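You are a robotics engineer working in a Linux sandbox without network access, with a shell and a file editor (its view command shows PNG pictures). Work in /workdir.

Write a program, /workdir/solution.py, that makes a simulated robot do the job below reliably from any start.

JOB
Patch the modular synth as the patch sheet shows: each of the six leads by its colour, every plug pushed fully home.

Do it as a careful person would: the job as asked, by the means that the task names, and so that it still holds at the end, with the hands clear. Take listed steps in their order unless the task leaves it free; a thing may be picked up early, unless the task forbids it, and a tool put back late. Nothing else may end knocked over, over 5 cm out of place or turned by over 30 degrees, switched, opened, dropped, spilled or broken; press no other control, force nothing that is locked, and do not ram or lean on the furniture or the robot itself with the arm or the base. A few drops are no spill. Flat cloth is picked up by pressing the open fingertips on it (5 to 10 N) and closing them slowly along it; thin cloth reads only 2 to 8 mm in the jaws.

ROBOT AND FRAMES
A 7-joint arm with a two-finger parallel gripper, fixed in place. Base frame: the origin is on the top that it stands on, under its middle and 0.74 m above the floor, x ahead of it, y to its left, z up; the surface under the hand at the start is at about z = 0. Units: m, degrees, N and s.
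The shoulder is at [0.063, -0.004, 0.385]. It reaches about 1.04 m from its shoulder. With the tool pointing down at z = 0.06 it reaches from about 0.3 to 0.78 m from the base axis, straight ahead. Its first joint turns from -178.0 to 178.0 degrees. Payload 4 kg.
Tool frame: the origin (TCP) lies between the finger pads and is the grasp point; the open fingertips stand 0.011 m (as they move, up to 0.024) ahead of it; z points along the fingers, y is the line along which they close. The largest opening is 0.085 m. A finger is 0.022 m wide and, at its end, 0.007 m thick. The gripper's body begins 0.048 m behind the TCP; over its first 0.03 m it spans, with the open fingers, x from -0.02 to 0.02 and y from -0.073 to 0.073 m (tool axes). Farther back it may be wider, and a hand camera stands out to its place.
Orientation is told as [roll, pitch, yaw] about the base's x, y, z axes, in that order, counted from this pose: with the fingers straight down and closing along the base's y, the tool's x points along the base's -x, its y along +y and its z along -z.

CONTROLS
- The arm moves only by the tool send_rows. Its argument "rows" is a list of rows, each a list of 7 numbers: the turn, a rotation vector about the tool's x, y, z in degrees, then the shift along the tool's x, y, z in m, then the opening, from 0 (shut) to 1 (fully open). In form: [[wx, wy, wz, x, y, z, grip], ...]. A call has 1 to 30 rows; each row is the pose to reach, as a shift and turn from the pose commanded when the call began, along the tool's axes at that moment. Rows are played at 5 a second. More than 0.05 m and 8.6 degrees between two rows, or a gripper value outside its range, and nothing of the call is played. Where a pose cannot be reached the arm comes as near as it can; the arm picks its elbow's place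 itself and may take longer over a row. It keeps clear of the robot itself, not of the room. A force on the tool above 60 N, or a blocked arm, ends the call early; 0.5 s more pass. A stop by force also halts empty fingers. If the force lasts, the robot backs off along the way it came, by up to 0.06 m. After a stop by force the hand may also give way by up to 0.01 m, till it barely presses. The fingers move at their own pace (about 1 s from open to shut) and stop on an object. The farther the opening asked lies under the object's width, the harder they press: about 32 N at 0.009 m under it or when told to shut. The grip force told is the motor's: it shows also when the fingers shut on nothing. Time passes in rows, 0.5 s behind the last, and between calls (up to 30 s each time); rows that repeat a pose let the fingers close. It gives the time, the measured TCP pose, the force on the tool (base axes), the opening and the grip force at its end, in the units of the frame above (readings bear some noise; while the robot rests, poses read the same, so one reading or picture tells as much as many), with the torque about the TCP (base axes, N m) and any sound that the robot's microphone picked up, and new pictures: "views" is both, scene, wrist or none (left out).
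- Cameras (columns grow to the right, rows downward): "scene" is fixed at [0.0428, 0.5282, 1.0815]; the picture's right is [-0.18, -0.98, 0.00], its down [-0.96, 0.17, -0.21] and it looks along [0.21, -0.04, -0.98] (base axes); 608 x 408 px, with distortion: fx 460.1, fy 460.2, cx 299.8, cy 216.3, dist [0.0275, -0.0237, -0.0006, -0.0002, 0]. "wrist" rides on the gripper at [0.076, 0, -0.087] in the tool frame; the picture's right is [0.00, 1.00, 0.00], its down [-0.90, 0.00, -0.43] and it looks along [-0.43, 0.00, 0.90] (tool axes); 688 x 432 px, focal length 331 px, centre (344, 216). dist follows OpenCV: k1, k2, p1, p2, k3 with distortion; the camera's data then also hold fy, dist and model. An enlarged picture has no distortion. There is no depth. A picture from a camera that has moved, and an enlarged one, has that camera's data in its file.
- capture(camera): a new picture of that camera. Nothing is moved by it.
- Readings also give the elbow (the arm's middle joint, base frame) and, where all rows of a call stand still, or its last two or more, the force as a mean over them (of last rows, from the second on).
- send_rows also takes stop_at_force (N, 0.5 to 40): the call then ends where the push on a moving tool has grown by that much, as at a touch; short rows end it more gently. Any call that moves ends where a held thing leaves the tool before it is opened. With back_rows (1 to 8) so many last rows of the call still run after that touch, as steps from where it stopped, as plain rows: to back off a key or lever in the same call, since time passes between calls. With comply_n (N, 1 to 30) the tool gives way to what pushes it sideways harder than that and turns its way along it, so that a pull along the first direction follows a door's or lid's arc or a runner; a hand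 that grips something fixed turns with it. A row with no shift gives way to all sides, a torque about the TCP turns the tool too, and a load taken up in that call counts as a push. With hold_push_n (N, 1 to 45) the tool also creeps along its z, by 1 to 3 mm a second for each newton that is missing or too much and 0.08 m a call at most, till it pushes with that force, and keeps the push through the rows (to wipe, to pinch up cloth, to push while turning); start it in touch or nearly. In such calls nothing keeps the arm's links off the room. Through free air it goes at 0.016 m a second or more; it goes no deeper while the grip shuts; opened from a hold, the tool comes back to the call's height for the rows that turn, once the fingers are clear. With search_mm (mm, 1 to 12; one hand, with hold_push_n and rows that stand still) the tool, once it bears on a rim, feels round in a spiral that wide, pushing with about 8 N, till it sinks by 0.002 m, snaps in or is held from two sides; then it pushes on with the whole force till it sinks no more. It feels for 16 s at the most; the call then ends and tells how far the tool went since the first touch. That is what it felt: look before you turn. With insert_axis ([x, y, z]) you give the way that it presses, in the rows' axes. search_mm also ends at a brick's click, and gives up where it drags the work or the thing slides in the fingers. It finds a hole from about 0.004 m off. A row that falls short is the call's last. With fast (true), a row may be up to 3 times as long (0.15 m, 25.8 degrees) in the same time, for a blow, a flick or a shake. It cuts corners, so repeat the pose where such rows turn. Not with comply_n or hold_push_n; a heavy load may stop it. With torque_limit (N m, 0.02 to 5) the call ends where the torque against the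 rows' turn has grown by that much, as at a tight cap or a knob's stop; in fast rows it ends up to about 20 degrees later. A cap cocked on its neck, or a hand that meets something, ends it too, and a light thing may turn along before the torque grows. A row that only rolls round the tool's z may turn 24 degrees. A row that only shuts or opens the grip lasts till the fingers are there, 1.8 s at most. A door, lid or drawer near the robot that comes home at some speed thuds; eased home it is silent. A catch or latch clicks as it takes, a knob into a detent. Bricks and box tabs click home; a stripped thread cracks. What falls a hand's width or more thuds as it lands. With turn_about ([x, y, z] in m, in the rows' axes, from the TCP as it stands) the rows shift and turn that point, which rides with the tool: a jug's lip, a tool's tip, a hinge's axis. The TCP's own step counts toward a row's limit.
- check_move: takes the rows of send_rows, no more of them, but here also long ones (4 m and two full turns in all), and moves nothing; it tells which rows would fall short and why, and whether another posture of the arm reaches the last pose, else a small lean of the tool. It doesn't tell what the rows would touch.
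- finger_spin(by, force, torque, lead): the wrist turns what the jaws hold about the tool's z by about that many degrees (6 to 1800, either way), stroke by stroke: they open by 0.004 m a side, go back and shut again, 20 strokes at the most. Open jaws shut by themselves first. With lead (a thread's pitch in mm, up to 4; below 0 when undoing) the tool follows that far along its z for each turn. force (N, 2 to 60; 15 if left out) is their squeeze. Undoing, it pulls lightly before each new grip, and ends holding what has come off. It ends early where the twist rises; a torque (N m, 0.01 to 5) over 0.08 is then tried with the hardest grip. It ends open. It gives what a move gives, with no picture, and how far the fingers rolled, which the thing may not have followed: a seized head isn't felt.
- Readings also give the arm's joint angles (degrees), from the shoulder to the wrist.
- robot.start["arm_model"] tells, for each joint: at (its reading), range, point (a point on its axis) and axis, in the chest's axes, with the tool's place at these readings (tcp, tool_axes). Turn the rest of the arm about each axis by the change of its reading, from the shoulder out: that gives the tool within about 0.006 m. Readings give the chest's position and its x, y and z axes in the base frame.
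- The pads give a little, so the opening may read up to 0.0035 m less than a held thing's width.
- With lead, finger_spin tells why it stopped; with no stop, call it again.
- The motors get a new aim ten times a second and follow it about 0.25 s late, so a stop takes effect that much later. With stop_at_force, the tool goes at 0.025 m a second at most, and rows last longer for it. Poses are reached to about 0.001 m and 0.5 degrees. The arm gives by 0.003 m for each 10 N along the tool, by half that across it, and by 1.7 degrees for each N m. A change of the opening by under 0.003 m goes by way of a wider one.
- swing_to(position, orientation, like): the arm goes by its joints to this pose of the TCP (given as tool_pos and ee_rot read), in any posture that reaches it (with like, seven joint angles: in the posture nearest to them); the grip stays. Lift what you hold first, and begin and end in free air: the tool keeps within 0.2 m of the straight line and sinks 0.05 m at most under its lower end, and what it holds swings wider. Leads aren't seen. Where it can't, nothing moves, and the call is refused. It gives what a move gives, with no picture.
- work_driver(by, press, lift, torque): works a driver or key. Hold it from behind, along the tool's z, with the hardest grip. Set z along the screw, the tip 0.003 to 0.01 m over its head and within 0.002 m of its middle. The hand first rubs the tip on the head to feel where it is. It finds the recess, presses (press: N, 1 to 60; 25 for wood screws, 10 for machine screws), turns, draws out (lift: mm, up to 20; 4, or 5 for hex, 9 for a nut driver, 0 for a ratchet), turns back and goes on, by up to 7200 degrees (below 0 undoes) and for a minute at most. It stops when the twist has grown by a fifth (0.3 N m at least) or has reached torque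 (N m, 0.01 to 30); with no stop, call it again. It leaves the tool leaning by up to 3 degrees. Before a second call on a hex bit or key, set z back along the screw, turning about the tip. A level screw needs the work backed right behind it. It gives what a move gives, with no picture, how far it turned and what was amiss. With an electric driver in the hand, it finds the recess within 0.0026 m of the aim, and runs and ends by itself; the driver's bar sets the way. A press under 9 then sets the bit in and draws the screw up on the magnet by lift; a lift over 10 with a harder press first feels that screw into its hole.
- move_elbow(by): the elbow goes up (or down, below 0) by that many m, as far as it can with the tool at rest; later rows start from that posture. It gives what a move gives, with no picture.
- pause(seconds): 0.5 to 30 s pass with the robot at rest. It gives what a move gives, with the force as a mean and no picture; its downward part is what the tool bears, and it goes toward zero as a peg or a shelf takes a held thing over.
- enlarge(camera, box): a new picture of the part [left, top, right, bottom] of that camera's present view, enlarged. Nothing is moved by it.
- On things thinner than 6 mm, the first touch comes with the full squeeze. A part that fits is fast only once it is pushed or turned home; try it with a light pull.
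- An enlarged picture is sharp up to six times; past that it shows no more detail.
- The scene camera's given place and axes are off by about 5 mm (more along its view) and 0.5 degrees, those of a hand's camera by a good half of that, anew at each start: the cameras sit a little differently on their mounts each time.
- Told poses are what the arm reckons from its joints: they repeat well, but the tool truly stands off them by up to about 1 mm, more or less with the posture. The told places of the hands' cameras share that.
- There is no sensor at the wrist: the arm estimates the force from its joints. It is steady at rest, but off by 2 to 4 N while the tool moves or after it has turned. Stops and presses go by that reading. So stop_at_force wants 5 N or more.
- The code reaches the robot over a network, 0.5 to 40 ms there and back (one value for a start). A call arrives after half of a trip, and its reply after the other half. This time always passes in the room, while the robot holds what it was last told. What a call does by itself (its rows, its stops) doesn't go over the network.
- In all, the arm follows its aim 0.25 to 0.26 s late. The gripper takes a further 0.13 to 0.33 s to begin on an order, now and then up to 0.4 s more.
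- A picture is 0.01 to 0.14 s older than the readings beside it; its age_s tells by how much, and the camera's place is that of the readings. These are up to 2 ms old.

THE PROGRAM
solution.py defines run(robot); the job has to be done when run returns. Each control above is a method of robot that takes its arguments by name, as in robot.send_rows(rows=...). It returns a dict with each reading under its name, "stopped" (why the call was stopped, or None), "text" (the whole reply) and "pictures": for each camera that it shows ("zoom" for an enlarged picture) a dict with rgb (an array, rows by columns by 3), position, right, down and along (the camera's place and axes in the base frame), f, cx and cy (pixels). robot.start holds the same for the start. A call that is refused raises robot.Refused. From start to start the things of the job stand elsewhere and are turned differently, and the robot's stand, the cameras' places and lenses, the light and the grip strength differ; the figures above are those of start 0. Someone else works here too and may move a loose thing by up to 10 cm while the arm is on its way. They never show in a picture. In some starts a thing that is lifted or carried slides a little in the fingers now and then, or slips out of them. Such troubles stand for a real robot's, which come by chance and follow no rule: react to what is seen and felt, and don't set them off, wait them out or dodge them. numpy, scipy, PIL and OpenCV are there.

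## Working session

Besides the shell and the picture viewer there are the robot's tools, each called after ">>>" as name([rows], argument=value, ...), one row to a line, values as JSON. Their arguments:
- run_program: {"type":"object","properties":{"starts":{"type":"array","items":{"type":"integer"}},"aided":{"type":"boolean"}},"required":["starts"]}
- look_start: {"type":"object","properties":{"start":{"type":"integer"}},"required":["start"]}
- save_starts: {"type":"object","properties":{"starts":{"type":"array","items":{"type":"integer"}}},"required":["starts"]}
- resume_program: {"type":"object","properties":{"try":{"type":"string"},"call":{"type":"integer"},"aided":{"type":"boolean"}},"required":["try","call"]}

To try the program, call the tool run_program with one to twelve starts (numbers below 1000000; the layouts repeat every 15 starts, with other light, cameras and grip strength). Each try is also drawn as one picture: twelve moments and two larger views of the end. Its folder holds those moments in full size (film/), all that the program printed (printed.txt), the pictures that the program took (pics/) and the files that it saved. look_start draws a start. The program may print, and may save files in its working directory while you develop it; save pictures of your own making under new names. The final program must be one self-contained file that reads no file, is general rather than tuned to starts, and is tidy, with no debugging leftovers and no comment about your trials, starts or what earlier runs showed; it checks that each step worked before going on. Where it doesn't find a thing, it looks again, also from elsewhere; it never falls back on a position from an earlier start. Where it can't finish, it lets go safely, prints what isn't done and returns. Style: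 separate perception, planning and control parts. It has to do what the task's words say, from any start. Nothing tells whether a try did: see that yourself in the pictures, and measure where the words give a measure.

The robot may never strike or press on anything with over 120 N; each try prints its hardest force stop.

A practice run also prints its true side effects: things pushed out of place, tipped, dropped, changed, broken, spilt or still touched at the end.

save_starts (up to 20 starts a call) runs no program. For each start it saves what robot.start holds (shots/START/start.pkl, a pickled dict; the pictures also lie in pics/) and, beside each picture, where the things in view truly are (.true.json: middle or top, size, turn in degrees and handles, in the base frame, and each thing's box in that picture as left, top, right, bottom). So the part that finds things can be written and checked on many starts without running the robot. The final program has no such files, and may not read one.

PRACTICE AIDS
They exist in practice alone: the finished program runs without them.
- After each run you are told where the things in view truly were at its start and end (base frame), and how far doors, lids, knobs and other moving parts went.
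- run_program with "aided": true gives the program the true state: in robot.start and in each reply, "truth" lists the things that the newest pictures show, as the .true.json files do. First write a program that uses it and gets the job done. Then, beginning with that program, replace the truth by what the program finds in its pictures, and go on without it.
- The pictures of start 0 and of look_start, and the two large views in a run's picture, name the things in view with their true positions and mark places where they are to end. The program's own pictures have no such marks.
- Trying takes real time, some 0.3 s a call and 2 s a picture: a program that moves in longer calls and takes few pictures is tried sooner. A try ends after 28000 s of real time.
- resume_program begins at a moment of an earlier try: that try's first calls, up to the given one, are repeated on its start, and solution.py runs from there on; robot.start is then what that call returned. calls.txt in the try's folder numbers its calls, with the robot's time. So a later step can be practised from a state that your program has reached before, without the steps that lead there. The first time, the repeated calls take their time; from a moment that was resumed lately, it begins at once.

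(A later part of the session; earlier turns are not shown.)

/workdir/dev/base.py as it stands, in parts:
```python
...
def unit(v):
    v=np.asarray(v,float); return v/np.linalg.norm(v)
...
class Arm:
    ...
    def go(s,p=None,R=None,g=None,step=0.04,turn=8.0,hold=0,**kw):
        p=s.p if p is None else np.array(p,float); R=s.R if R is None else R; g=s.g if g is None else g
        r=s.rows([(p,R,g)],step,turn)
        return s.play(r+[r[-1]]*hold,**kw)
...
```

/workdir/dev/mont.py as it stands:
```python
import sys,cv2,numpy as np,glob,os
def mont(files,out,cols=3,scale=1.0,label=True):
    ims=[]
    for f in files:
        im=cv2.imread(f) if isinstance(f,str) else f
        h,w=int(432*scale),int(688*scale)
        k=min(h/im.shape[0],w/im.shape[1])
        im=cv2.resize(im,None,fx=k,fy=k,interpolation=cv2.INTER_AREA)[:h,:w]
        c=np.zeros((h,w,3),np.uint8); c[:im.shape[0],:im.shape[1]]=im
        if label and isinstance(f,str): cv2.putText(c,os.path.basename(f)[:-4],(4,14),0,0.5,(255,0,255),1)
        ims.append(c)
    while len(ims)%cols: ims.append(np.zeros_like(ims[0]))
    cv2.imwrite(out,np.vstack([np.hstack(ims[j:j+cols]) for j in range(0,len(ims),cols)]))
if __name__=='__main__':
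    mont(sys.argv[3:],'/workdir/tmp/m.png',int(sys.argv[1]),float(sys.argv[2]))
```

View /workdir/tmp/m.png

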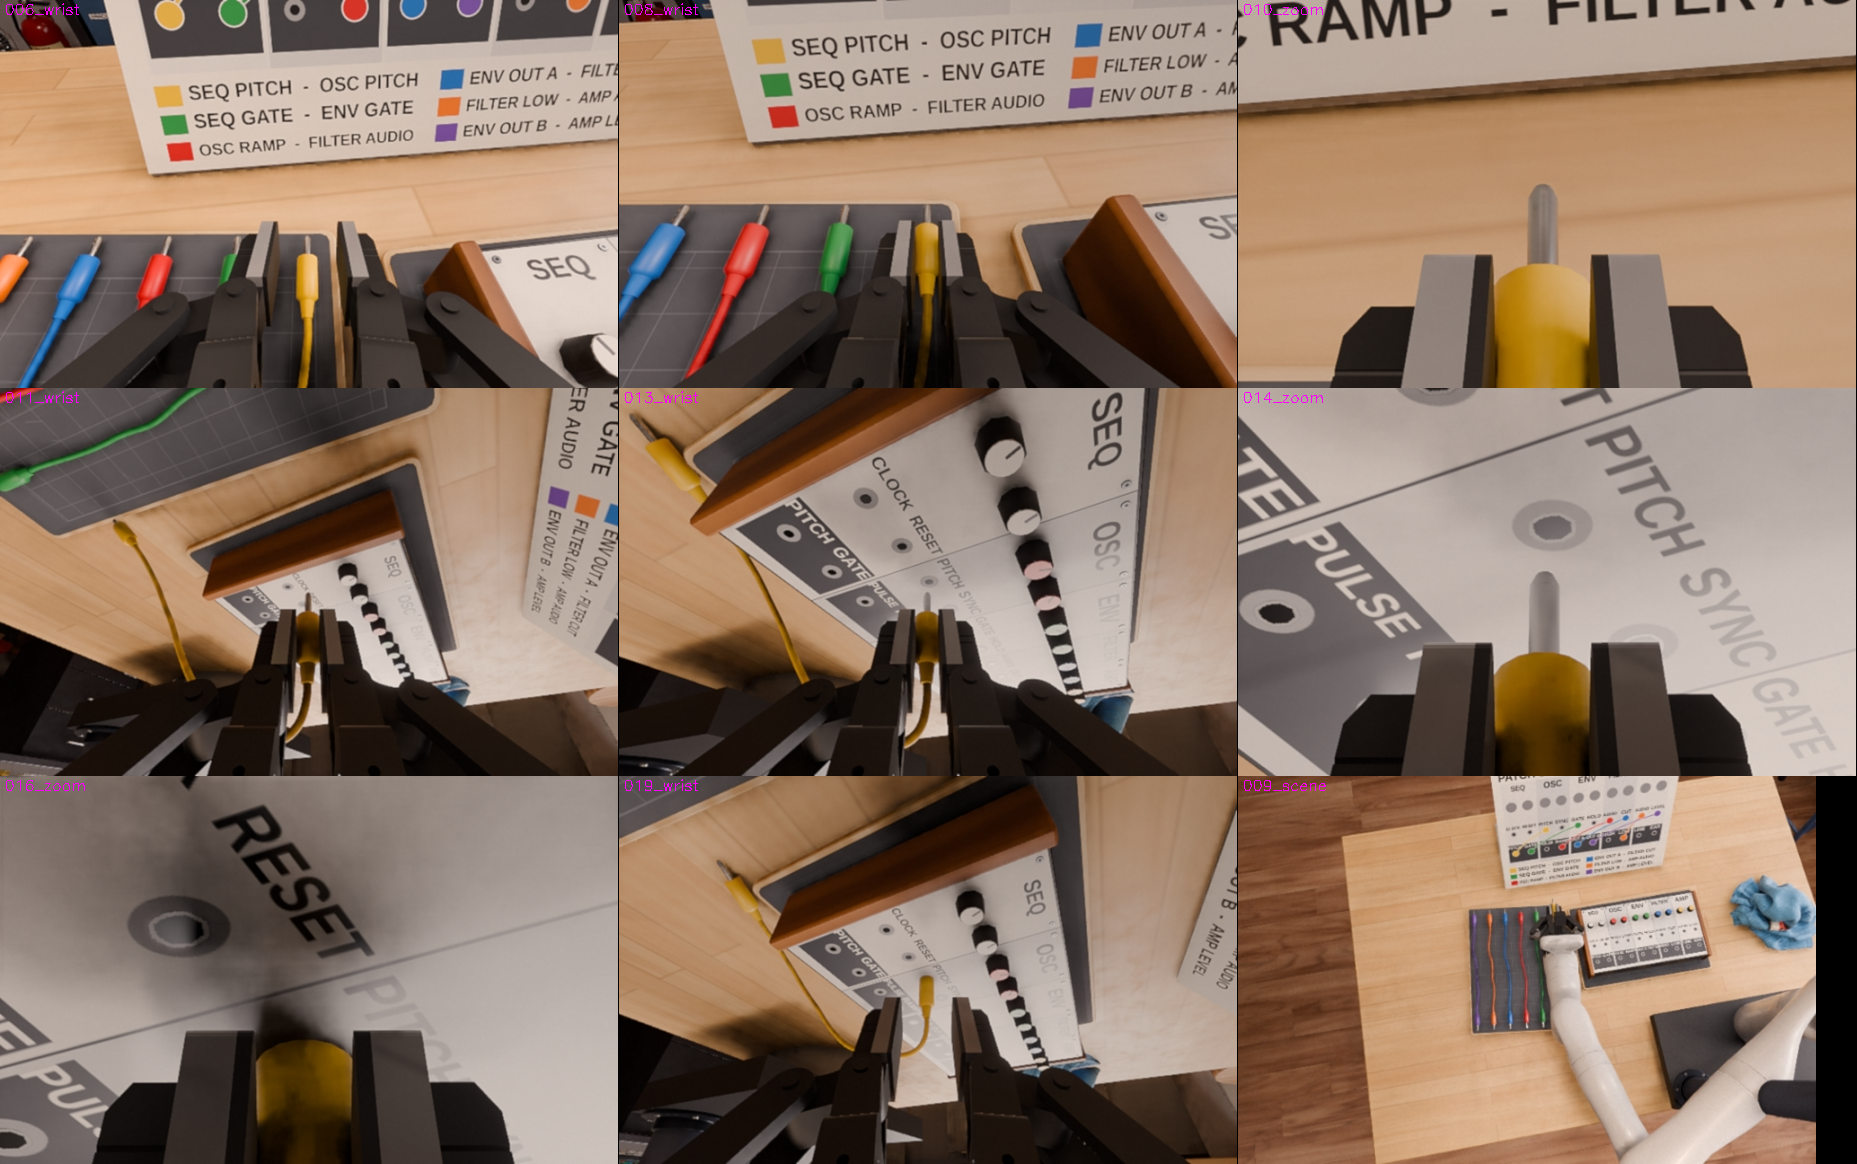

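```bash
cd /workdir; cat > dev/kin.py <<'EOF'
from base import *
def rod(a,t):
    K=np.array([[0,-a[2],a[1]],[a[2],0,-a[0]],[-a[1],a[0],0]]); return np.eye(3)+np.sin(t)*K+(1-np.cos(t))*K@K
class Kin:
    def __init__(s,st):
        m=st['arm_model']; c=np.array(st['chest position'])
        s.q0=np.radians(m['at']); s.P=np.array(m['point'])+c; s.A=np.array([unit(a) for a in m['axis']]); s.tcp=np.array(m['tcp'])+c; s.T=np.array(m['tool_axes']).T
        s.lim=np.radians(m['range'])
    def fk(s,q):
        R=np.eye(3);t=np.zeros(3);P=[];A=[]
        for i in range(7):
            P.append(R@s.P[i]+t);A.append(R@s.A[i])
            r=rod(s.A[i],q[i]-s.q0[i]); t=t+R@(s.P[i]-r@s.P[i]); R=R@r
        return R@s.tcp+t,R@s.T,np.array(P),np.array(A)
    def ik(s,q,p,R,W=np.ones(7),n=10):
        for _ in range(n):
            p1,R1,P,A=s.fk(q)
            e=np.r_[p-p1,Rot.from_matrix(R@R1.T).as_rotvec()]
            J=np.vstack([np.cross(A,p1-P).T,A.T])*W
            q=q+W*(J.T@np.linalg.solve(J@J.T+1e-5*np.eye(6),e))
        return q
if __name__=='__main__':
    np.set_printoptions(precision=4,suppress=True,linewidth=150)
    st=pickle.load(open('../shots/0/start.pkl','rb')); k=Kin(st)
    for i in (0,3,9):
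        kk=Kin(pickle.load(open(f'../shots/{i}/start.pkl','rb')))
        p,R,P,A=kk.fk(np.zeros(7)); print(p,R.ravel()); print(np.c_[P,A])
    Q=np.radians([[48.5, 29.5, -11.1, 88.1, 5.9, 63.0, 118.9],[62.3, 28.9, 10.2, 88.6, -5.7, 63.0, 39.3],[78.3, 31.2, 35.3, 89.6, -19.3, 65.2, -46.1],[121.4, 87.6, 65.0, 108.7, -12.1, 17.3, -92.2],[121.0, 96.1, 61.4, 103.8, -16.0, 17.6, -96.4],[120.9, 99.8, 60.3, 101.0, -17.5, 18.4, -98.4],[121.2, 94.0, 62.6, 105.4, -15.4, 17.5, -94.8],[50.7, 56.8, -5.2, 67.3, 8.2, 81.0, 5.9],[46.5, 46.0, -5.2, 96.9, 10.2, 62.0, 5.8]])
    q=k.q0
    for qq in Q:
        p0,R0_=k.fk(q)[:2]; p1,R1=k.fk(qq)[:2]; rv=Rot.from_matrix(R0_.T@R1).as_rotvec()
        for t in np.linspace(0,1,20): q=k.ik(q,p0+(p1-p0)*t,R0_@Rot.from_rotvec(rv*t).as_matrix())
        print(p1,np.degrees(qq).round(1),np.degrees(q).round(1)); q=qq
EOF
cd dev; python3 kin.py
```

```text
[0.0602 0.0013 1.4292] [-1.     -0.0001  0.0001  0.0001 -1.      0.0001  0.0001  0.0001  1.    ]
[[ 0.0601  0.      0.2563  0.      0.      1.    ]
 [ 0.0601 -0.0054  0.3846  0.0001  1.      0.    ]
 [ 0.0601 -0.0118  0.595  -0.0001  0.     -1.    ]
 [ 0.0601 -0.0054  0.8053  0.0001  1.     -0.    ]
 [ 0.0601  0.001   1.0138 -0.0001 -0.     -1.    ]
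 [ 0.0601  0.0012  1.1197  0.0001  1.     -0.0001]
 [ 0.0601  0.0014  1.2872 -0.0001 -0.0001 -1.    ]]
[0.0598 0.0012 1.4294] [-1.      0.0001  0.0001 -0.0001 -1.     -0.      0.0001 -0.      1.    ]
[[ 0.0599 -0.0001  0.2566  0.      0.      1.    ]
 [ 0.0599 -0.0055  0.3849 -0.0001  1.      0.    ]
 [ 0.0599 -0.0119  0.5952  0.     -0.     -1.    ]
 [ 0.0599 -0.0055  0.8056 -0.      1.      0.    ]
 [ 0.0598  0.0009  1.0141  0.      0.     -1.    ]
 [ 0.0598  0.001   1.1199 -0.      1.      0.    ]
 [ 0.0598  0.0013  1.2874 -0.0001  0.     -1.    ]]
[0.0601 0.001  1.4294] [-1.      0.0001  0.0001 -0.0001 -1.     -0.0001  0.0001 -0.0001  1.    ]
[[ 0.06   -0.0002  0.2566  0.      0.      1.    ]
 [ 0.06   -0.0056  0.3849 -0.0001  1.      0.    ]
 [ 0.0601 -0.012   0.5953 -0.0001 -0.     -1.    ]
 [ 0.0601 -0.0056  0.8056 -0.      1.      0.0001]
 [ 0.0601  0.0008  1.0141 -0.      0.0001 -1.    ]
 [ 0.0601  0.0009  1.1199 -0.      1.      0.0001]
 [ 0.0601  0.0011  1.2873 -0.0001  0.0001 -1.    ]]
[0.3302 0.3996 0.2998] [ 48.5  29.5 -11.1  88.1   5.9  63.  118.9] [ 49.2  29.4 -10.   88.1   5.3  63.  119.4]
[0.3308 0.4    0.2996] [62.3 28.9 10.2 88.6 -5.7 63.  39.3] [62.7 28.9 10.8 88.6 -6.  63.  39.6]
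[0.3297 0.3995 0.3002] [ 78.3  31.2  35.3  89.6 -19.3  65.2 -46.1] [ 77.8  31.   34.4  89.6 -18.8  65.1 -46.6]
[0.4044 0.3868 0.1294] [121.4  87.6  65.  108.7 -12.1  17.3 -92.2] [121.3  87.4  64.8 108.7 -11.   17.2 -93.2]
[0.4039 0.3867 0.0592] [121.   96.1  61.4 103.8 -16.   17.6 -96.4] [121.   96.   61.3 103.8 -15.6  17.6 -96.8]
[0.4041 0.3866 0.0292] [120.9  99.8  60.3 101.  -17.5  18.4 -98.4] [120.9  99.8  60.3 101.  -17.4  18.4 -98.5]
[0.4049 0.386  0.0802] [121.2  94.   62.6 105.4 -15.4  17.5 -94.8] [121.2  93.9  62.5 105.4 -15.1  17.5 -95.1]
[0.3672 0.3731 0.1603] [50.7 56.8 -5.2 67.3  8.2 81.   5.9] [50.3 56.9 -6.1 67.3  8.9 81.1  5.4]
[0.3185 0.2598 0.147 ] [46.5 46.  -5.2 96.9 10.2 62.   5.8] [46.6 46.  -5.  96.9 10.  62.   6. ]
```

```bash
cd /workdir; cat > dev/e3.py <<'EOF'
def proj(c,P):
    d=np.atleast_2d(P)-c['position']; z=d@c['along']
    return np.c_[c['cx']+c['f']*(d@c['right'])/z,c['cy']+c['f']*(d@c['down'])/z]
def run(robot):
    a=Arm(robot)
    sc=robot.start['pictures']['scene']
    p=np.array([0.40,0.30,0.14])
    d=p-sc['position']; yaw=np.degrees(np.arctan2(d[1],d[0]))
    v=unit(p+[0,0,0.12]-sc['position'])
    z=unit(np.array([0,0,-1.])-v*(-v[2]))
    for y in (v,np.cross(z,v)):
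        R=np.column_stack([np.cross(y,z),y,z])
        a.go(p,R,g=0.13,hold=3)
        for back,h in ((0.15,130),(0.045,60)):
            u,w=proj(sc,p-back*z)[0]
            robot.enlarge(camera='scene',box=[int(u-1.5*h),max(0,int(w-h)),int(u+1.5*h),int(w+h)])
        print(a.last['tool_pos'],a.last['ee_rot'])
    t=time.time()
    r=robot.swing_to(position=[0.3,0.35,0.25],orientation=[0,0,-130],like=[50,30,0,100,0,55,0]); print(r['text'],time.time()-t)
    r=robot.swing_to(position=[0.3,0.35,0.25],orientation=[0,0,-130],like=[70,30,35,100,-15,55,10]); print(r['text'],time.time()-t)
    r=robot.move_elbow(by=0.01); print(r['text'],time.time()-t)
    r=robot.check_move(rows=[[0,0,0,0,0,0.1,0.2]]); print(r['text'],time.time()-t)
    r=robot.capture(camera='wrist'); print(time.time()-t)
    r=robot.enlarge(camera='wrist',box=[300,200,380,280]); print(time.time()-t, r['pictures']['zoom']['rgb'].shape,r['text'])
    r=robot.pause(seconds=10); print(time.time()-t)
EOF
cat dev/base.py dev/e3.py > solution.py
```

```text
(no output)
```

>>> run_program(starts=[2])

```text
start 2: the program ran to its end; ended at 22 s after 13 calls; force stops 0; side effects: none; picture: runs/004_start2/film.png
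truly, at the start (base frame, m): yellow patch lead middle [0.297, 0.437, 0.012]; yellow patch plug middle [0.165, 0.453, 0.014], turned -97.0 degrees; yellow patch plug middle [0.429, 0.42, 0.014], turned -97.0 degrees; green patch lead middle [0.302, 0.476, 0.012]; green patch plug middle [0.17, 0.493, 0.014], turned -97.0 degrees; green patch plug middle [0.434, 0.46, 0.014], turned -97.0 degrees; red patch lead middle [0.307, 0.516, 0.012]; red patch plug middle [0.175, 0.532, 0.014], turned -97.0 degrees; red patch plug middle [0.439, 0.499, 0.014], turned -97.0 degrees; blue patch lead middle [0.312, 0.556, 0.012]; blue patch plug middle [0.18, 0.572, 0.014], turned -97.0 degrees; blue patch plug middle [0.444, 0.539, 0.014], turned -97.0 degrees; orange patch lead middle [0.317, 0.595, 0.012]; orange patch plug middle [0.185, 0.612, 0.014], turned -97.0 degrees; orange patch plug middle [0.449, 0.579, 0.014], turned -97.0 degrees; purple patch lead middle [0.322, 0.635, 0.012]
truly, at the end (base frame, m): yellow patch lead middle [0.297, 0.437, 0.012]; yellow patch plug middle [0.165, 0.453, 0.014], turned -97.0 degrees; yellow patch plug middle [0.429, 0.42, 0.014], turned -97.0 degrees; green patch lead middle [0.302, 0.476, 0.012]; green patch plug middle [0.17, 0.493, 0.014], turned -97.0 degrees; green patch plug middle [0.434, 0.46, 0.014], turned -97.0 degrees; red patch lead middle [0.307, 0.516, 0.012]; red patch plug middle [0.175, 0.532, 0.014], turned -97.0 degrees; red patch plug middle [0.439, 0.499, 0.014], turned -97.0 degrees; blue patch lead middle [0.312, 0.556, 0.012]; blue patch plug middle [0.18, 0.572, 0.014], turned -97.0 degrees; blue patch plug middle [0.444, 0.539, 0.014], turned -97.0 degrees; orange patch lead middle [0.317, 0.595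, 0.012]; orange patch plug middle [0.185, 0.612, 0.014], turned -97.0 degrees; orange patch plug middle [0.449, 0.579, 0.014], turned -97.0 degrees; purple patch lead middle [0.322, 0.635, 0.012]
t 1.9 pos [0.4003, 0.2996, 0.1406] err [ 0.3 -0.4  0.6] [-0.1 -0.3  0. ] F [1.5, 0.4, 2.2] w 0.0109 0.0 q [45.4, 47.0, -0.2, 90.3, 7.8, 55.8, 110.2] None 
[0.4003, 0.2996, 0.1406] [-14.3, -0.3, -19.1]
t 5.5 pos [0.4002, 0.2998, 0.1404] err [ 0.2 -0.2  0.4] [ 0.1 -0.  -0.1] F [0.7, 3.5, 2.8] w 0.0109 0.1 q [59.5, 48.5, 23.6, 91.0, -12.7, 56.4, 37.6] None 
[0.4002, 0.2998, 0.1404] [0.0, -14.2, -109.2]
clock: 8.4
tool_pos: [0.3001, 0.3504, 0.2497]
ee_rot: [0.1, 0.0, -129.9]
contact_force: [0.5, 2.6, 4.7]
moment: [-0.27, -0.06, 0.31]
gripper_width: 0.0109
grip_force: 0.0
joint angles: [55.4, 26.1, -0.1, 104.3, 0.2, 49.6, -5.5]
elbow: [0.1688, 0.149, 0.7628]
chest position: [-0.0, 0.0001, 0.3848]
chest axes: [[1.0, 0.0, 0.0], [0.0, 1.0, 0.0], [0.0, 0.0, 1.0]] 4.732771396636963
clock: 10.4
tool_pos: [0.3003, 0.3501, 0.2495]
ee_rot: [-0.1, 0.0, -129.8]
contact_force: [-0.3, 3.4, 4.8]
moment: [-0.52, 0.0, 0.24]
gripper_width: 0.0109
grip_force: 0.0
joint angles: [75.7, 27.6, 28.9, 105.1, -16.8, 51.5, 11.1]
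elbow: [0.1151, 0.19, 0.756]
chest position: [-0.0, 0.0001, 0.3848]
chest axes: [[1.0, 0.0, 0.0], [0.0, 1.0, 0.0], [0.0, 0.0, 1.0]] 7.329637050628662
clock: 11.6
tool_pos: [0.3005, 0.3504, 0.2499]
ee_rot: [-0.1, 0.1, -129.9]
contact_force: [0.7, 2.3, 4.3]
moment: [-0.23, 0.21, 0.29]
gripper_width: 0.0109
grip_force: 0.1
joint angles: [66.6, 26.3, 15.8, 104.8, -9.2, 50.1, 3.7]
elbow: [0.1399, 0.17, 0.7609]
chest position: [-0.0, 0.0001, 0.3848]
chest axes: [[1.0, 0.0, 0.0], [0.0, 1.0, 0.0], [0.0, 0.0, 1.0]] 9.204238176345825
every row is in reach 10.07020378112793
11.176240921020508
12.055634498596191 (432, 688, 3) 5.40 times; it has an f, cx and cy of its own
25.75566029548645
```

```bash
cd /workdir/runs/004_start2; grep -v -e chest -e moment -e grip_ printed.txt | cut -c1-200; cd pics;  python3 /workdir/dev/mont.py 2 1 $(ls *zoom.png | head -4)
```

```text
t 1.9 pos [0.4003, 0.2996, 0.1406] err [ 0.3 -0.4  0.6] [-0.1 -0.3  0. ] F [1.5, 0.4, 2.2] w 0.0109 0.0 q [45.4, 47.0, -0.2, 90.3, 7.8, 55.8, 110.2] None 
[0.4003, 0.2996, 0.1406] [-14.3, -0.3, -19.1]
t 5.5 pos [0.4002, 0.2998, 0.1404] err [ 0.2 -0.2  0.4] [ 0.1 -0.  -0.1] F [0.7, 3.5, 2.8] w 0.0109 0.1 q [59.5, 48.5, 23.6, 91.0, -12.7, 56.4, 37.6] None 
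[0.4002, 0.2998, 0.1404] [0.0, -14.2, -109.2]
clock: 8.4
tool_pos: [0.3001, 0.3504, 0.2497]
ee_rot: [0.1, 0.0, -129.9]
contact_force: [0.5, 2.6, 4.7]
gripper_width: 0.0109
joint angles: [55.4, 26.1, -0.1, 104.3, 0.2, 49.6, -5.5]
elbow: [0.1688, 0.149, 0.7628]
clock: 10.4
tool_pos: [0.3003, 0.3501, 0.2495]
ee_rot: [-0.1, 0.0, -129.8]
contact_force: [-0.3, 3.4, 4.8]
gripper_width: 0.0109
joint angles: [75.7, 27.6, 28.9, 105.1, -16.8, 51.5, 11.1]
elbow: [0.1151, 0.19, 0.756]
clock: 11.6
tool_pos: [0.3005, 0.3504, 0.2499]
ee_rot: [-0.1, 0.1, -129.9]
contact_force: [0.7, 2.3, 4.3]
gripper_width: 0.0109
joint angles: [66.6, 26.3, 15.8, 104.8, -9.2, 50.1, 3.7]
elbow: [0.1399, 0.17, 0.7609]
every row is in reach 10.07020378112793
11.176240921020508
12.055634498596191 (432, 688, 3) 5.40 times; it has an f, cx and cy of its own
25.75566029548645
```

View /workdir/tmp/m.png

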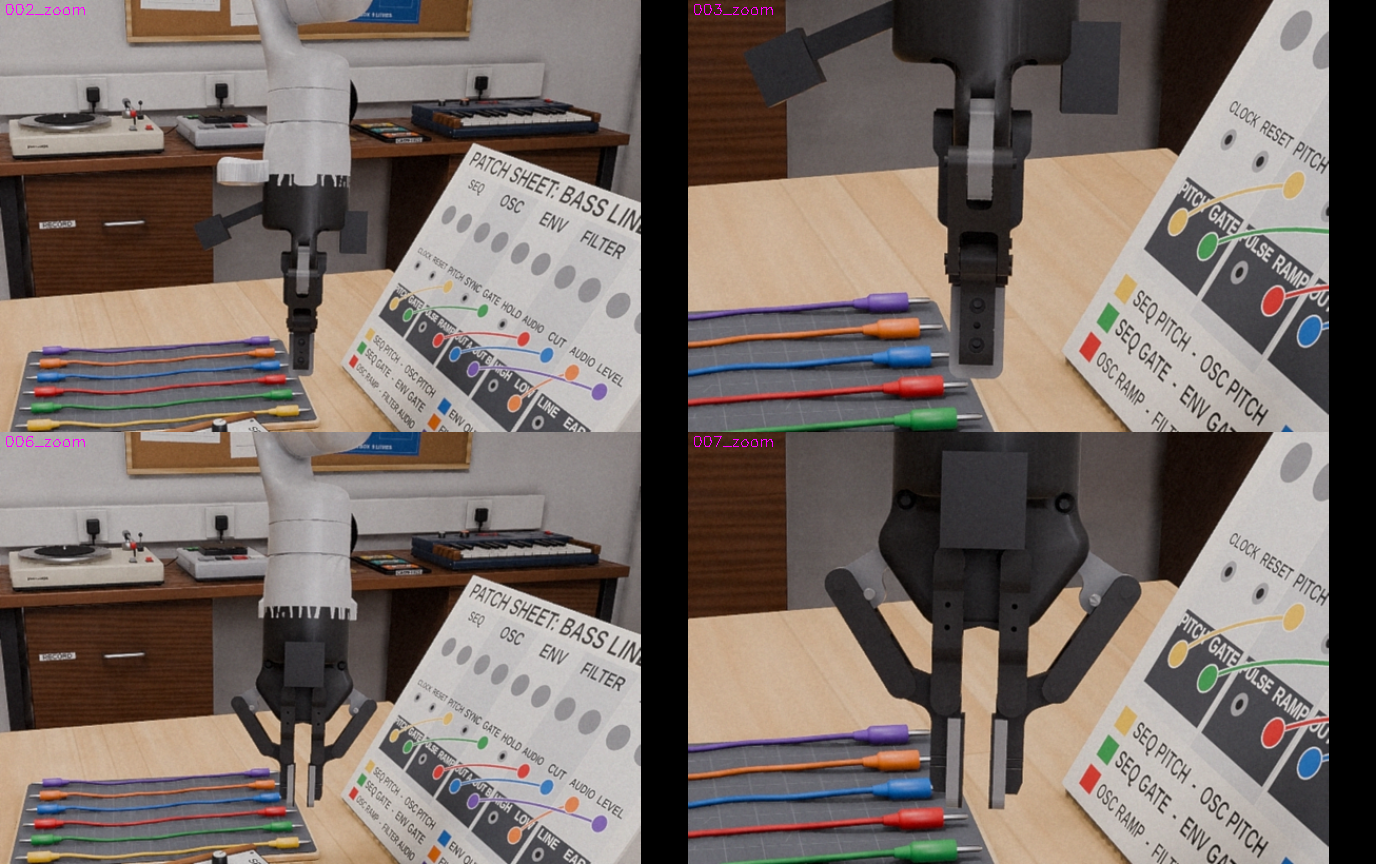

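```bash
cd /workdir; cat > dev/geo.py <<'EOF'
from base import *
np.set_printoptions(precision=4,suppress=True,linewidth=170)
def load(f):
    c=json.load(open(f[:-4]+'.json')); c={k:(np.array(v) if isinstance(v,list) else v) for k,v in c.items()}
    c['rgb']=cv2.imread(f)[...,::-1].copy(); return c
def ray(c,u,v):
    K=np.array([[c['f'],0,c['cx']],[0,c.get('fy',c['f']),c['cy']],[0,0,1]])
    x,y=cv2.undistortPoints(np.array([[[u,v]]],float),K,c.get('dist',np.zeros(5)))[0,0]
    return unit(c['right']*x+c['down']*y+c['along'])
def tri(obs):
    A=np.zeros((3,3));b=np.zeros(3)
    for c,u,v in obs:
        d=ray(c,u,v);M=np.eye(3)-np.outer(d,d);A+=M;b+=M@c['position']
    return np.linalg.solve(A,b)
def onz(c,u,v,z):
    d=ray(c,u,v); return c['position']+d*(z-c['position'][2])/d[2]
if __name__=='__main__':
    S=[load(f'../shots/{i}/pics/000_scene.png') for i in range(15)]
    print([ (s.get('model'),s['rgb'].shape[:2]) for s in S])
    print(tri([(S[4],422,278),(S[10],445,250)]),tri([(S[4],429,395),(S[10],564,311)]),tri([(S[4],456,375),(S[10],557,285),(S[11],90,276)]))
    print(onz(S[11],207,337,0.1),onz(S[11],49,345,0.1), onz(S[14],423,234,.1),onz(S[14],443,334,.1),onz(S[14],464,314,.1),onz(S[9],526,138,.1),onz(S[9],502,196,.1),onz(S[3],484,350,.1))
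    print('pole top',tri([(S[11],75,2),(S[11],75,2),(S[6],560,80)]))
    print('sheet', [onz(S[13],*p,0) for p in [(299,119),(478,112)]], [onz(S[7],*p,0) for p in [(230,161),(338,82)]])
    mo=[]
    for i in (6,9,11,7):
        mo.append(cv2.resize(S[i]['rgb'][...,::-1],None,fx=1.3,fy=1.3))
    cv2.imwrite('../tmp/m.png',np.vstack([np.hstack(mo[:2]),np.hstack(mo[2:])]))
EOF
cd dev; python3 geo.py
```

```text
[('radial', (408, 608)), ('radial', (408, 608)), ('radial', (408, 608)), ('radial', (408, 608)), ('radial', (408, 608)), ('radial', (408, 608)), ('radial', (408, 608)), ('radial', (408, 608)), ('radial', (408, 608)), ('radial', (408, 608)), ('radial', (408, 608)), ('radial', (408, 608)), ('radial', (408, 608)), ('radial', (408, 608)), ('radial', (408, 608))]
[0.1079 0.2357 0.1348] [-0.0949  0.2414  0.1537] [-0.0507  0.1609  0.0977]
[ 0.1187 -0.158   0.1   ] [-0.0859 -0.1135  0.1   ] [0.1294 0.2285 0.1   ] [-0.0808  0.2298  0.1   ] [-0.0478  0.1784  0.1   ] [-0.0587  0.1634  0.1   ] [0.1375 0.1988 0.1   ] [ 0.1136 -0.1465  0.1   ]
pole top [-0.024   0.0908  0.5439]
sheet [array([0.5337, 0.4878, 0.    ]), array([0.5279, 0.0665, 0.    ])] [array([0.5697, 0.471 , 0.    ]), array([0.5677, 0.0314, 0.    ])]
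```

View /workdir/tmp/m.png

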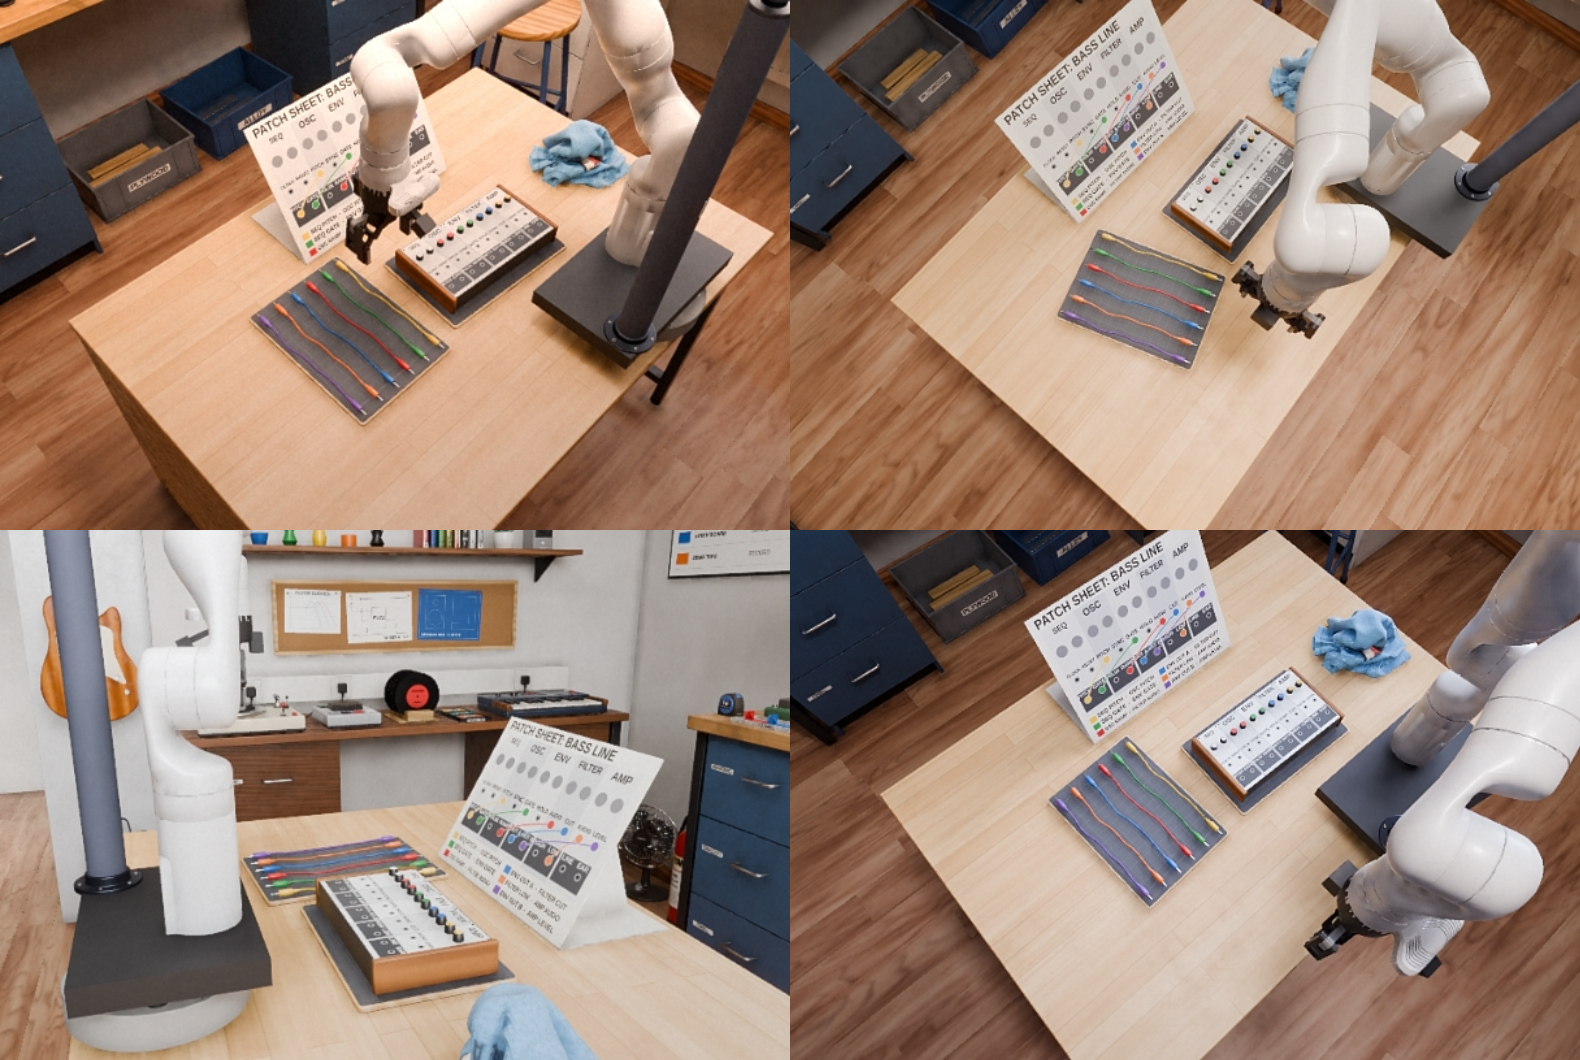

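>>> save_starts(starts=[19,21,23,25,27,29,34,36,38,40,42,44,49,51,53,55,57,59,64,66])

```text
shots/19: start.pkl, pics/000_scene.true.json, pics/000_wrist.true.json
shots/21: start.pkl, pics/000_scene.true.json, pics/000_wrist.true.json
shots/23: start.pkl, pics/000_scene.true.json, pics/000_wrist.true.json
shots/25: start.pkl, pics/000_scene.true.json, pics/000_wrist.true.json
shots/27: start.pkl, pics/000_scene.true.json, pics/000_wrist.true.json
shots/29: start.pkl, pics/000_scene.true.json, pics/000_wrist.true.json
shots/34: start.pkl, pics/000_scene.true.json, pics/000_wrist.true.json
shots/36: start.pkl, pics/000_scene.true.json, pics/000_wrist.true.json
shots/38: start.pkl, pics/000_scene.true.json, pics/000_wrist.true.json
shots/40: start.pkl, pics/000_scene.true.json, pics/000_wrist.true.json
shots/42: start.pkl, pics/000_scene.true.json, pics/000_wrist.true.json
shots/44: start.pkl, pics/000_scene.true.json, pics/000_wrist.true.json
shots/49: start.pkl, pics/000_scene.true.json, pics/000_wrist.true.json
shots/51: start.pkl, pics/000_scene.true.json, pics/000_wrist.true.json
shots/53: start.pkl, pics/000_scene.true.json, pics/000_wrist.true.json
shots/55: start.pkl, pics/000_scene.true.json, pics/000_wrist.true.json
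shots/57: start.pkl, pics/000_scene.true.json, pics/000_wrist.true.json
shots/59: start.pkl, pics/000_scene.true.json, pics/000_wrist.true.json
shots/64: start.pkl, pics/000_scene.true.json, pics/000_wrist.true.json
shots/66: start.pkl, pics/000_scene.true.json, pics/000_wrist.true.json
```

```bash
cd /workdir/dev; cat > t_col.py <<'EOF'
from geo import *
from mont import mont
import glob
def proj(c,P):
    d=np.atleast_2d(P)-c['position']; z=d@c['along']
    return np.c_[c['cx']+c['f']*(d@c['right'])/z,c['cy']+c['f']*(d@c['down'])/z]
L=[19, 21, 23, 25, 27, 29, 34, 36, 38, 40, 42, 44, 49, 51, 53, 55, 57, 59, 64, 66]
mont([f'../shots/{i}/pics/000_wrist.png' for i in L],'../tmp/m.png',5,0.55,False)
for i in [0,1,2,3,4,5,6,8,12,14]+L:
    c=load(f'../shots/{i}/pics/000_wrist.png'); hsv=cv2.cvtColor(c['rgb'].astype(np.float32)/255,cv2.COLOR_RGB2HSV)
    o={}
    for t in json.load(open(f'../shots/{i}/pics/000_wrist.true.json'))['things']:
        if 'plug' in t['name'] and 'box' in t:
            l,tp,r,b=t['box']; u,v=(l+r)//2,(tp+b)//2
            if 5<v<260: o[t['name'][0]]=np.median(hsv[v-2:v+3,u-2:u+3].reshape(-1,3),0)
    m=(hsv[...,0]>10)&(hsv[...,0]<60)&(hsv[...,2]>.5)&(hsv[...,1]>.15); o['T']=np.median(hsv[m],0)
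    print(i,' '.join(f"{k}:{v[0]:3.0f},{v[1]:.2f},{v[2]:.2f}" for k,v in o.items()))
EOF
python3 t_col.py
```

```text
0 y: 37,0.62,0.76 g:117,0.40,0.54 r:  4,0.69,0.76 b:213,0.50,0.64 o: 19,0.53,0.80 T: 28,0.42,0.69
1 y: 34,0.21,0.97 g:124,0.29,0.78 r:  3,0.40,0.99 b:215,0.39,0.89 T: 27,0.24,0.88
2 y: 42,0.42,0.75 g:134,0.46,0.58 r:  1,0.60,0.75 b:213,0.60,0.72 o: 20,0.54,0.77 T: 32,0.28,0.69
3 y: 38,0.39,0.92 g:128,0.40,0.69 r:  4,0.64,0.89 b:211,0.64,0.82 o: 20,0.57,0.93 T: 30,0.36,0.81
4 y: 43,0.35,1.00 g:130,0.34,0.87 r:  3,0.44,1.00 b:213,0.43,1.00 o: 23,0.32,1.00 T: 30,0.24,0.96
5 y: 37,0.43,0.96 g:128,0.35,0.74 r:  3,0.64,0.97 b:215,0.49,0.88 o: 19,0.49,1.00 T: 28,0.34,0.86
6 y: 35,0.44,0.86 g:112,0.34,0.65 r:  5,0.60,0.87 b:213,0.46,0.75 o: 18,0.48,0.90 T: 28,0.34,0.80
8 y: 38,0.40,0.85 g:122,0.37,0.65 r:  4,0.55,0.86 b:214,0.44,0.76 o: 19,0.44,0.89 T: 30,0.33,0.78
12 y: 37,0.35,0.91 g:119,0.27,0.73 r:  4,0.45,0.95 b:214,0.41,0.84 o: 18,0.42,0.95 T: 29,0.29,0.86
14 y: 40,0.57,0.89 g:129,0.49,0.66 r:  3,0.67,0.92 b:213,0.57,0.89 o: 19,0.48,1.00 T: 30,0.32,0.84
19 y: 50,0.60,0.99 g:134,0.51,0.81 r:  3,0.48,0.99 b:203,0.50,1.00 o: 33,0.38,1.00 T: 38,0.29,1.00
21 y: 38,0.48,1.00 g:128,0.39,0.73 r:  2,0.59,1.00 b:213,0.54,0.89 o: 20,0.56,1.00 T: 27,0.33,0.87
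23 y: 42,0.56,0.99 g:122,0.32,0.82 r:  4,0.43,1.00 b:213,0.40,0.99 o: 24,0.28,1.00 T: 29,0.31,0.98
25 T: 31,0.21,0.74
27 T: 26,0.30,0.80
29 y: 38,0.54,0.89 g:125,0.39,0.71 r:  3,0.61,0.96 b:213,0.55,0.87 o: 19,0.48,1.00 T: 27,0.33,0.89
34 y: 41,0.66,0.88 g:131,0.55,0.60 r:  2,0.79,0.82 b:210,0.71,0.78 o: 22,0.60,1.00 T: 30,0.34,0.86
36 y: 43,0.58,0.83 g:129,0.53,0.55 r:  3,0.56,0.87 b:213,0.57,0.79 o: 19,0.39,0.93 T: 32,0.29,0.81
38 y: 42,0.66,0.76 g:129,0.49,0.55 r:  2,0.59,0.78 b:213,0.50,0.76 o: 17,0.39,0.89 T: 29,0.29,0.78
40 y: 43,0.64,0.89 g:132,0.55,0.60 r:  2,0.78,0.84 b:210,0.68,0.85 o: 23,0.60,0.97 T: 31,0.33,0.82
42 T: 32,0.26,0.79
44 y: 35,0.33,0.83 g:121,0.31,0.65 r:  4,0.58,0.85 b:213,0.50,0.75 o: 19,0.53,0.84 T: 28,0.31,0.78
49 y: 43,0.50,0.99 g:131,0.37,0.78 r:  2,0.53,0.97 b:213,0.61,0.92 o: 25,0.30,1.00 T: 30,0.28,0.97
51 y: 39,0.56,0.80 g:127,0.40,0.64 r:  3,0.57,0.87 b:212,0.61,0.75 o: 18,0.50,0.89 T: 27,0.28,0.79
53 y: 42,0.25,0.85 g:134,0.32,0.72 r:  2,0.43,0.87 b:215,0.41,0.85 o: 18,0.28,0.89 T: 33,0.21,0.77
55 y: 43,0.59,0.75 g:130,0.39,0.61 r:  1,0.62,0.78 b:215,0.51,0.86 o: 20,0.47,0.91 T: 31,0.21,0.82
57 y: 38,0.50,0.96 g:126,0.36,0.75 r:  4,0.56,1.00 b:215,0.45,0.91 o: 19,0.48,1.00 T: 27,0.33,0.89
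59 y: 38,0.39,0.87 g:133,0.40,0.67 r:  2,0.59,0.87 b:215,0.52,0.83 o: 19,0.47,0.90 T: 28,0.28,0.79
64 y: 37,0.47,0.89 g:119,0.42,0.60 r:  5,0.59,0.90 b:213,0.47,0.80 o: 19,0.52,0.95 T: 28,0.35,0.85
66 y: 42,0.23,0.87 g:133,0.34,0.73 r:  3,0.44,0.89 b:215,0.41,0.87 o: 18,0.33,0.89 T: 32,0.22,0.80
```

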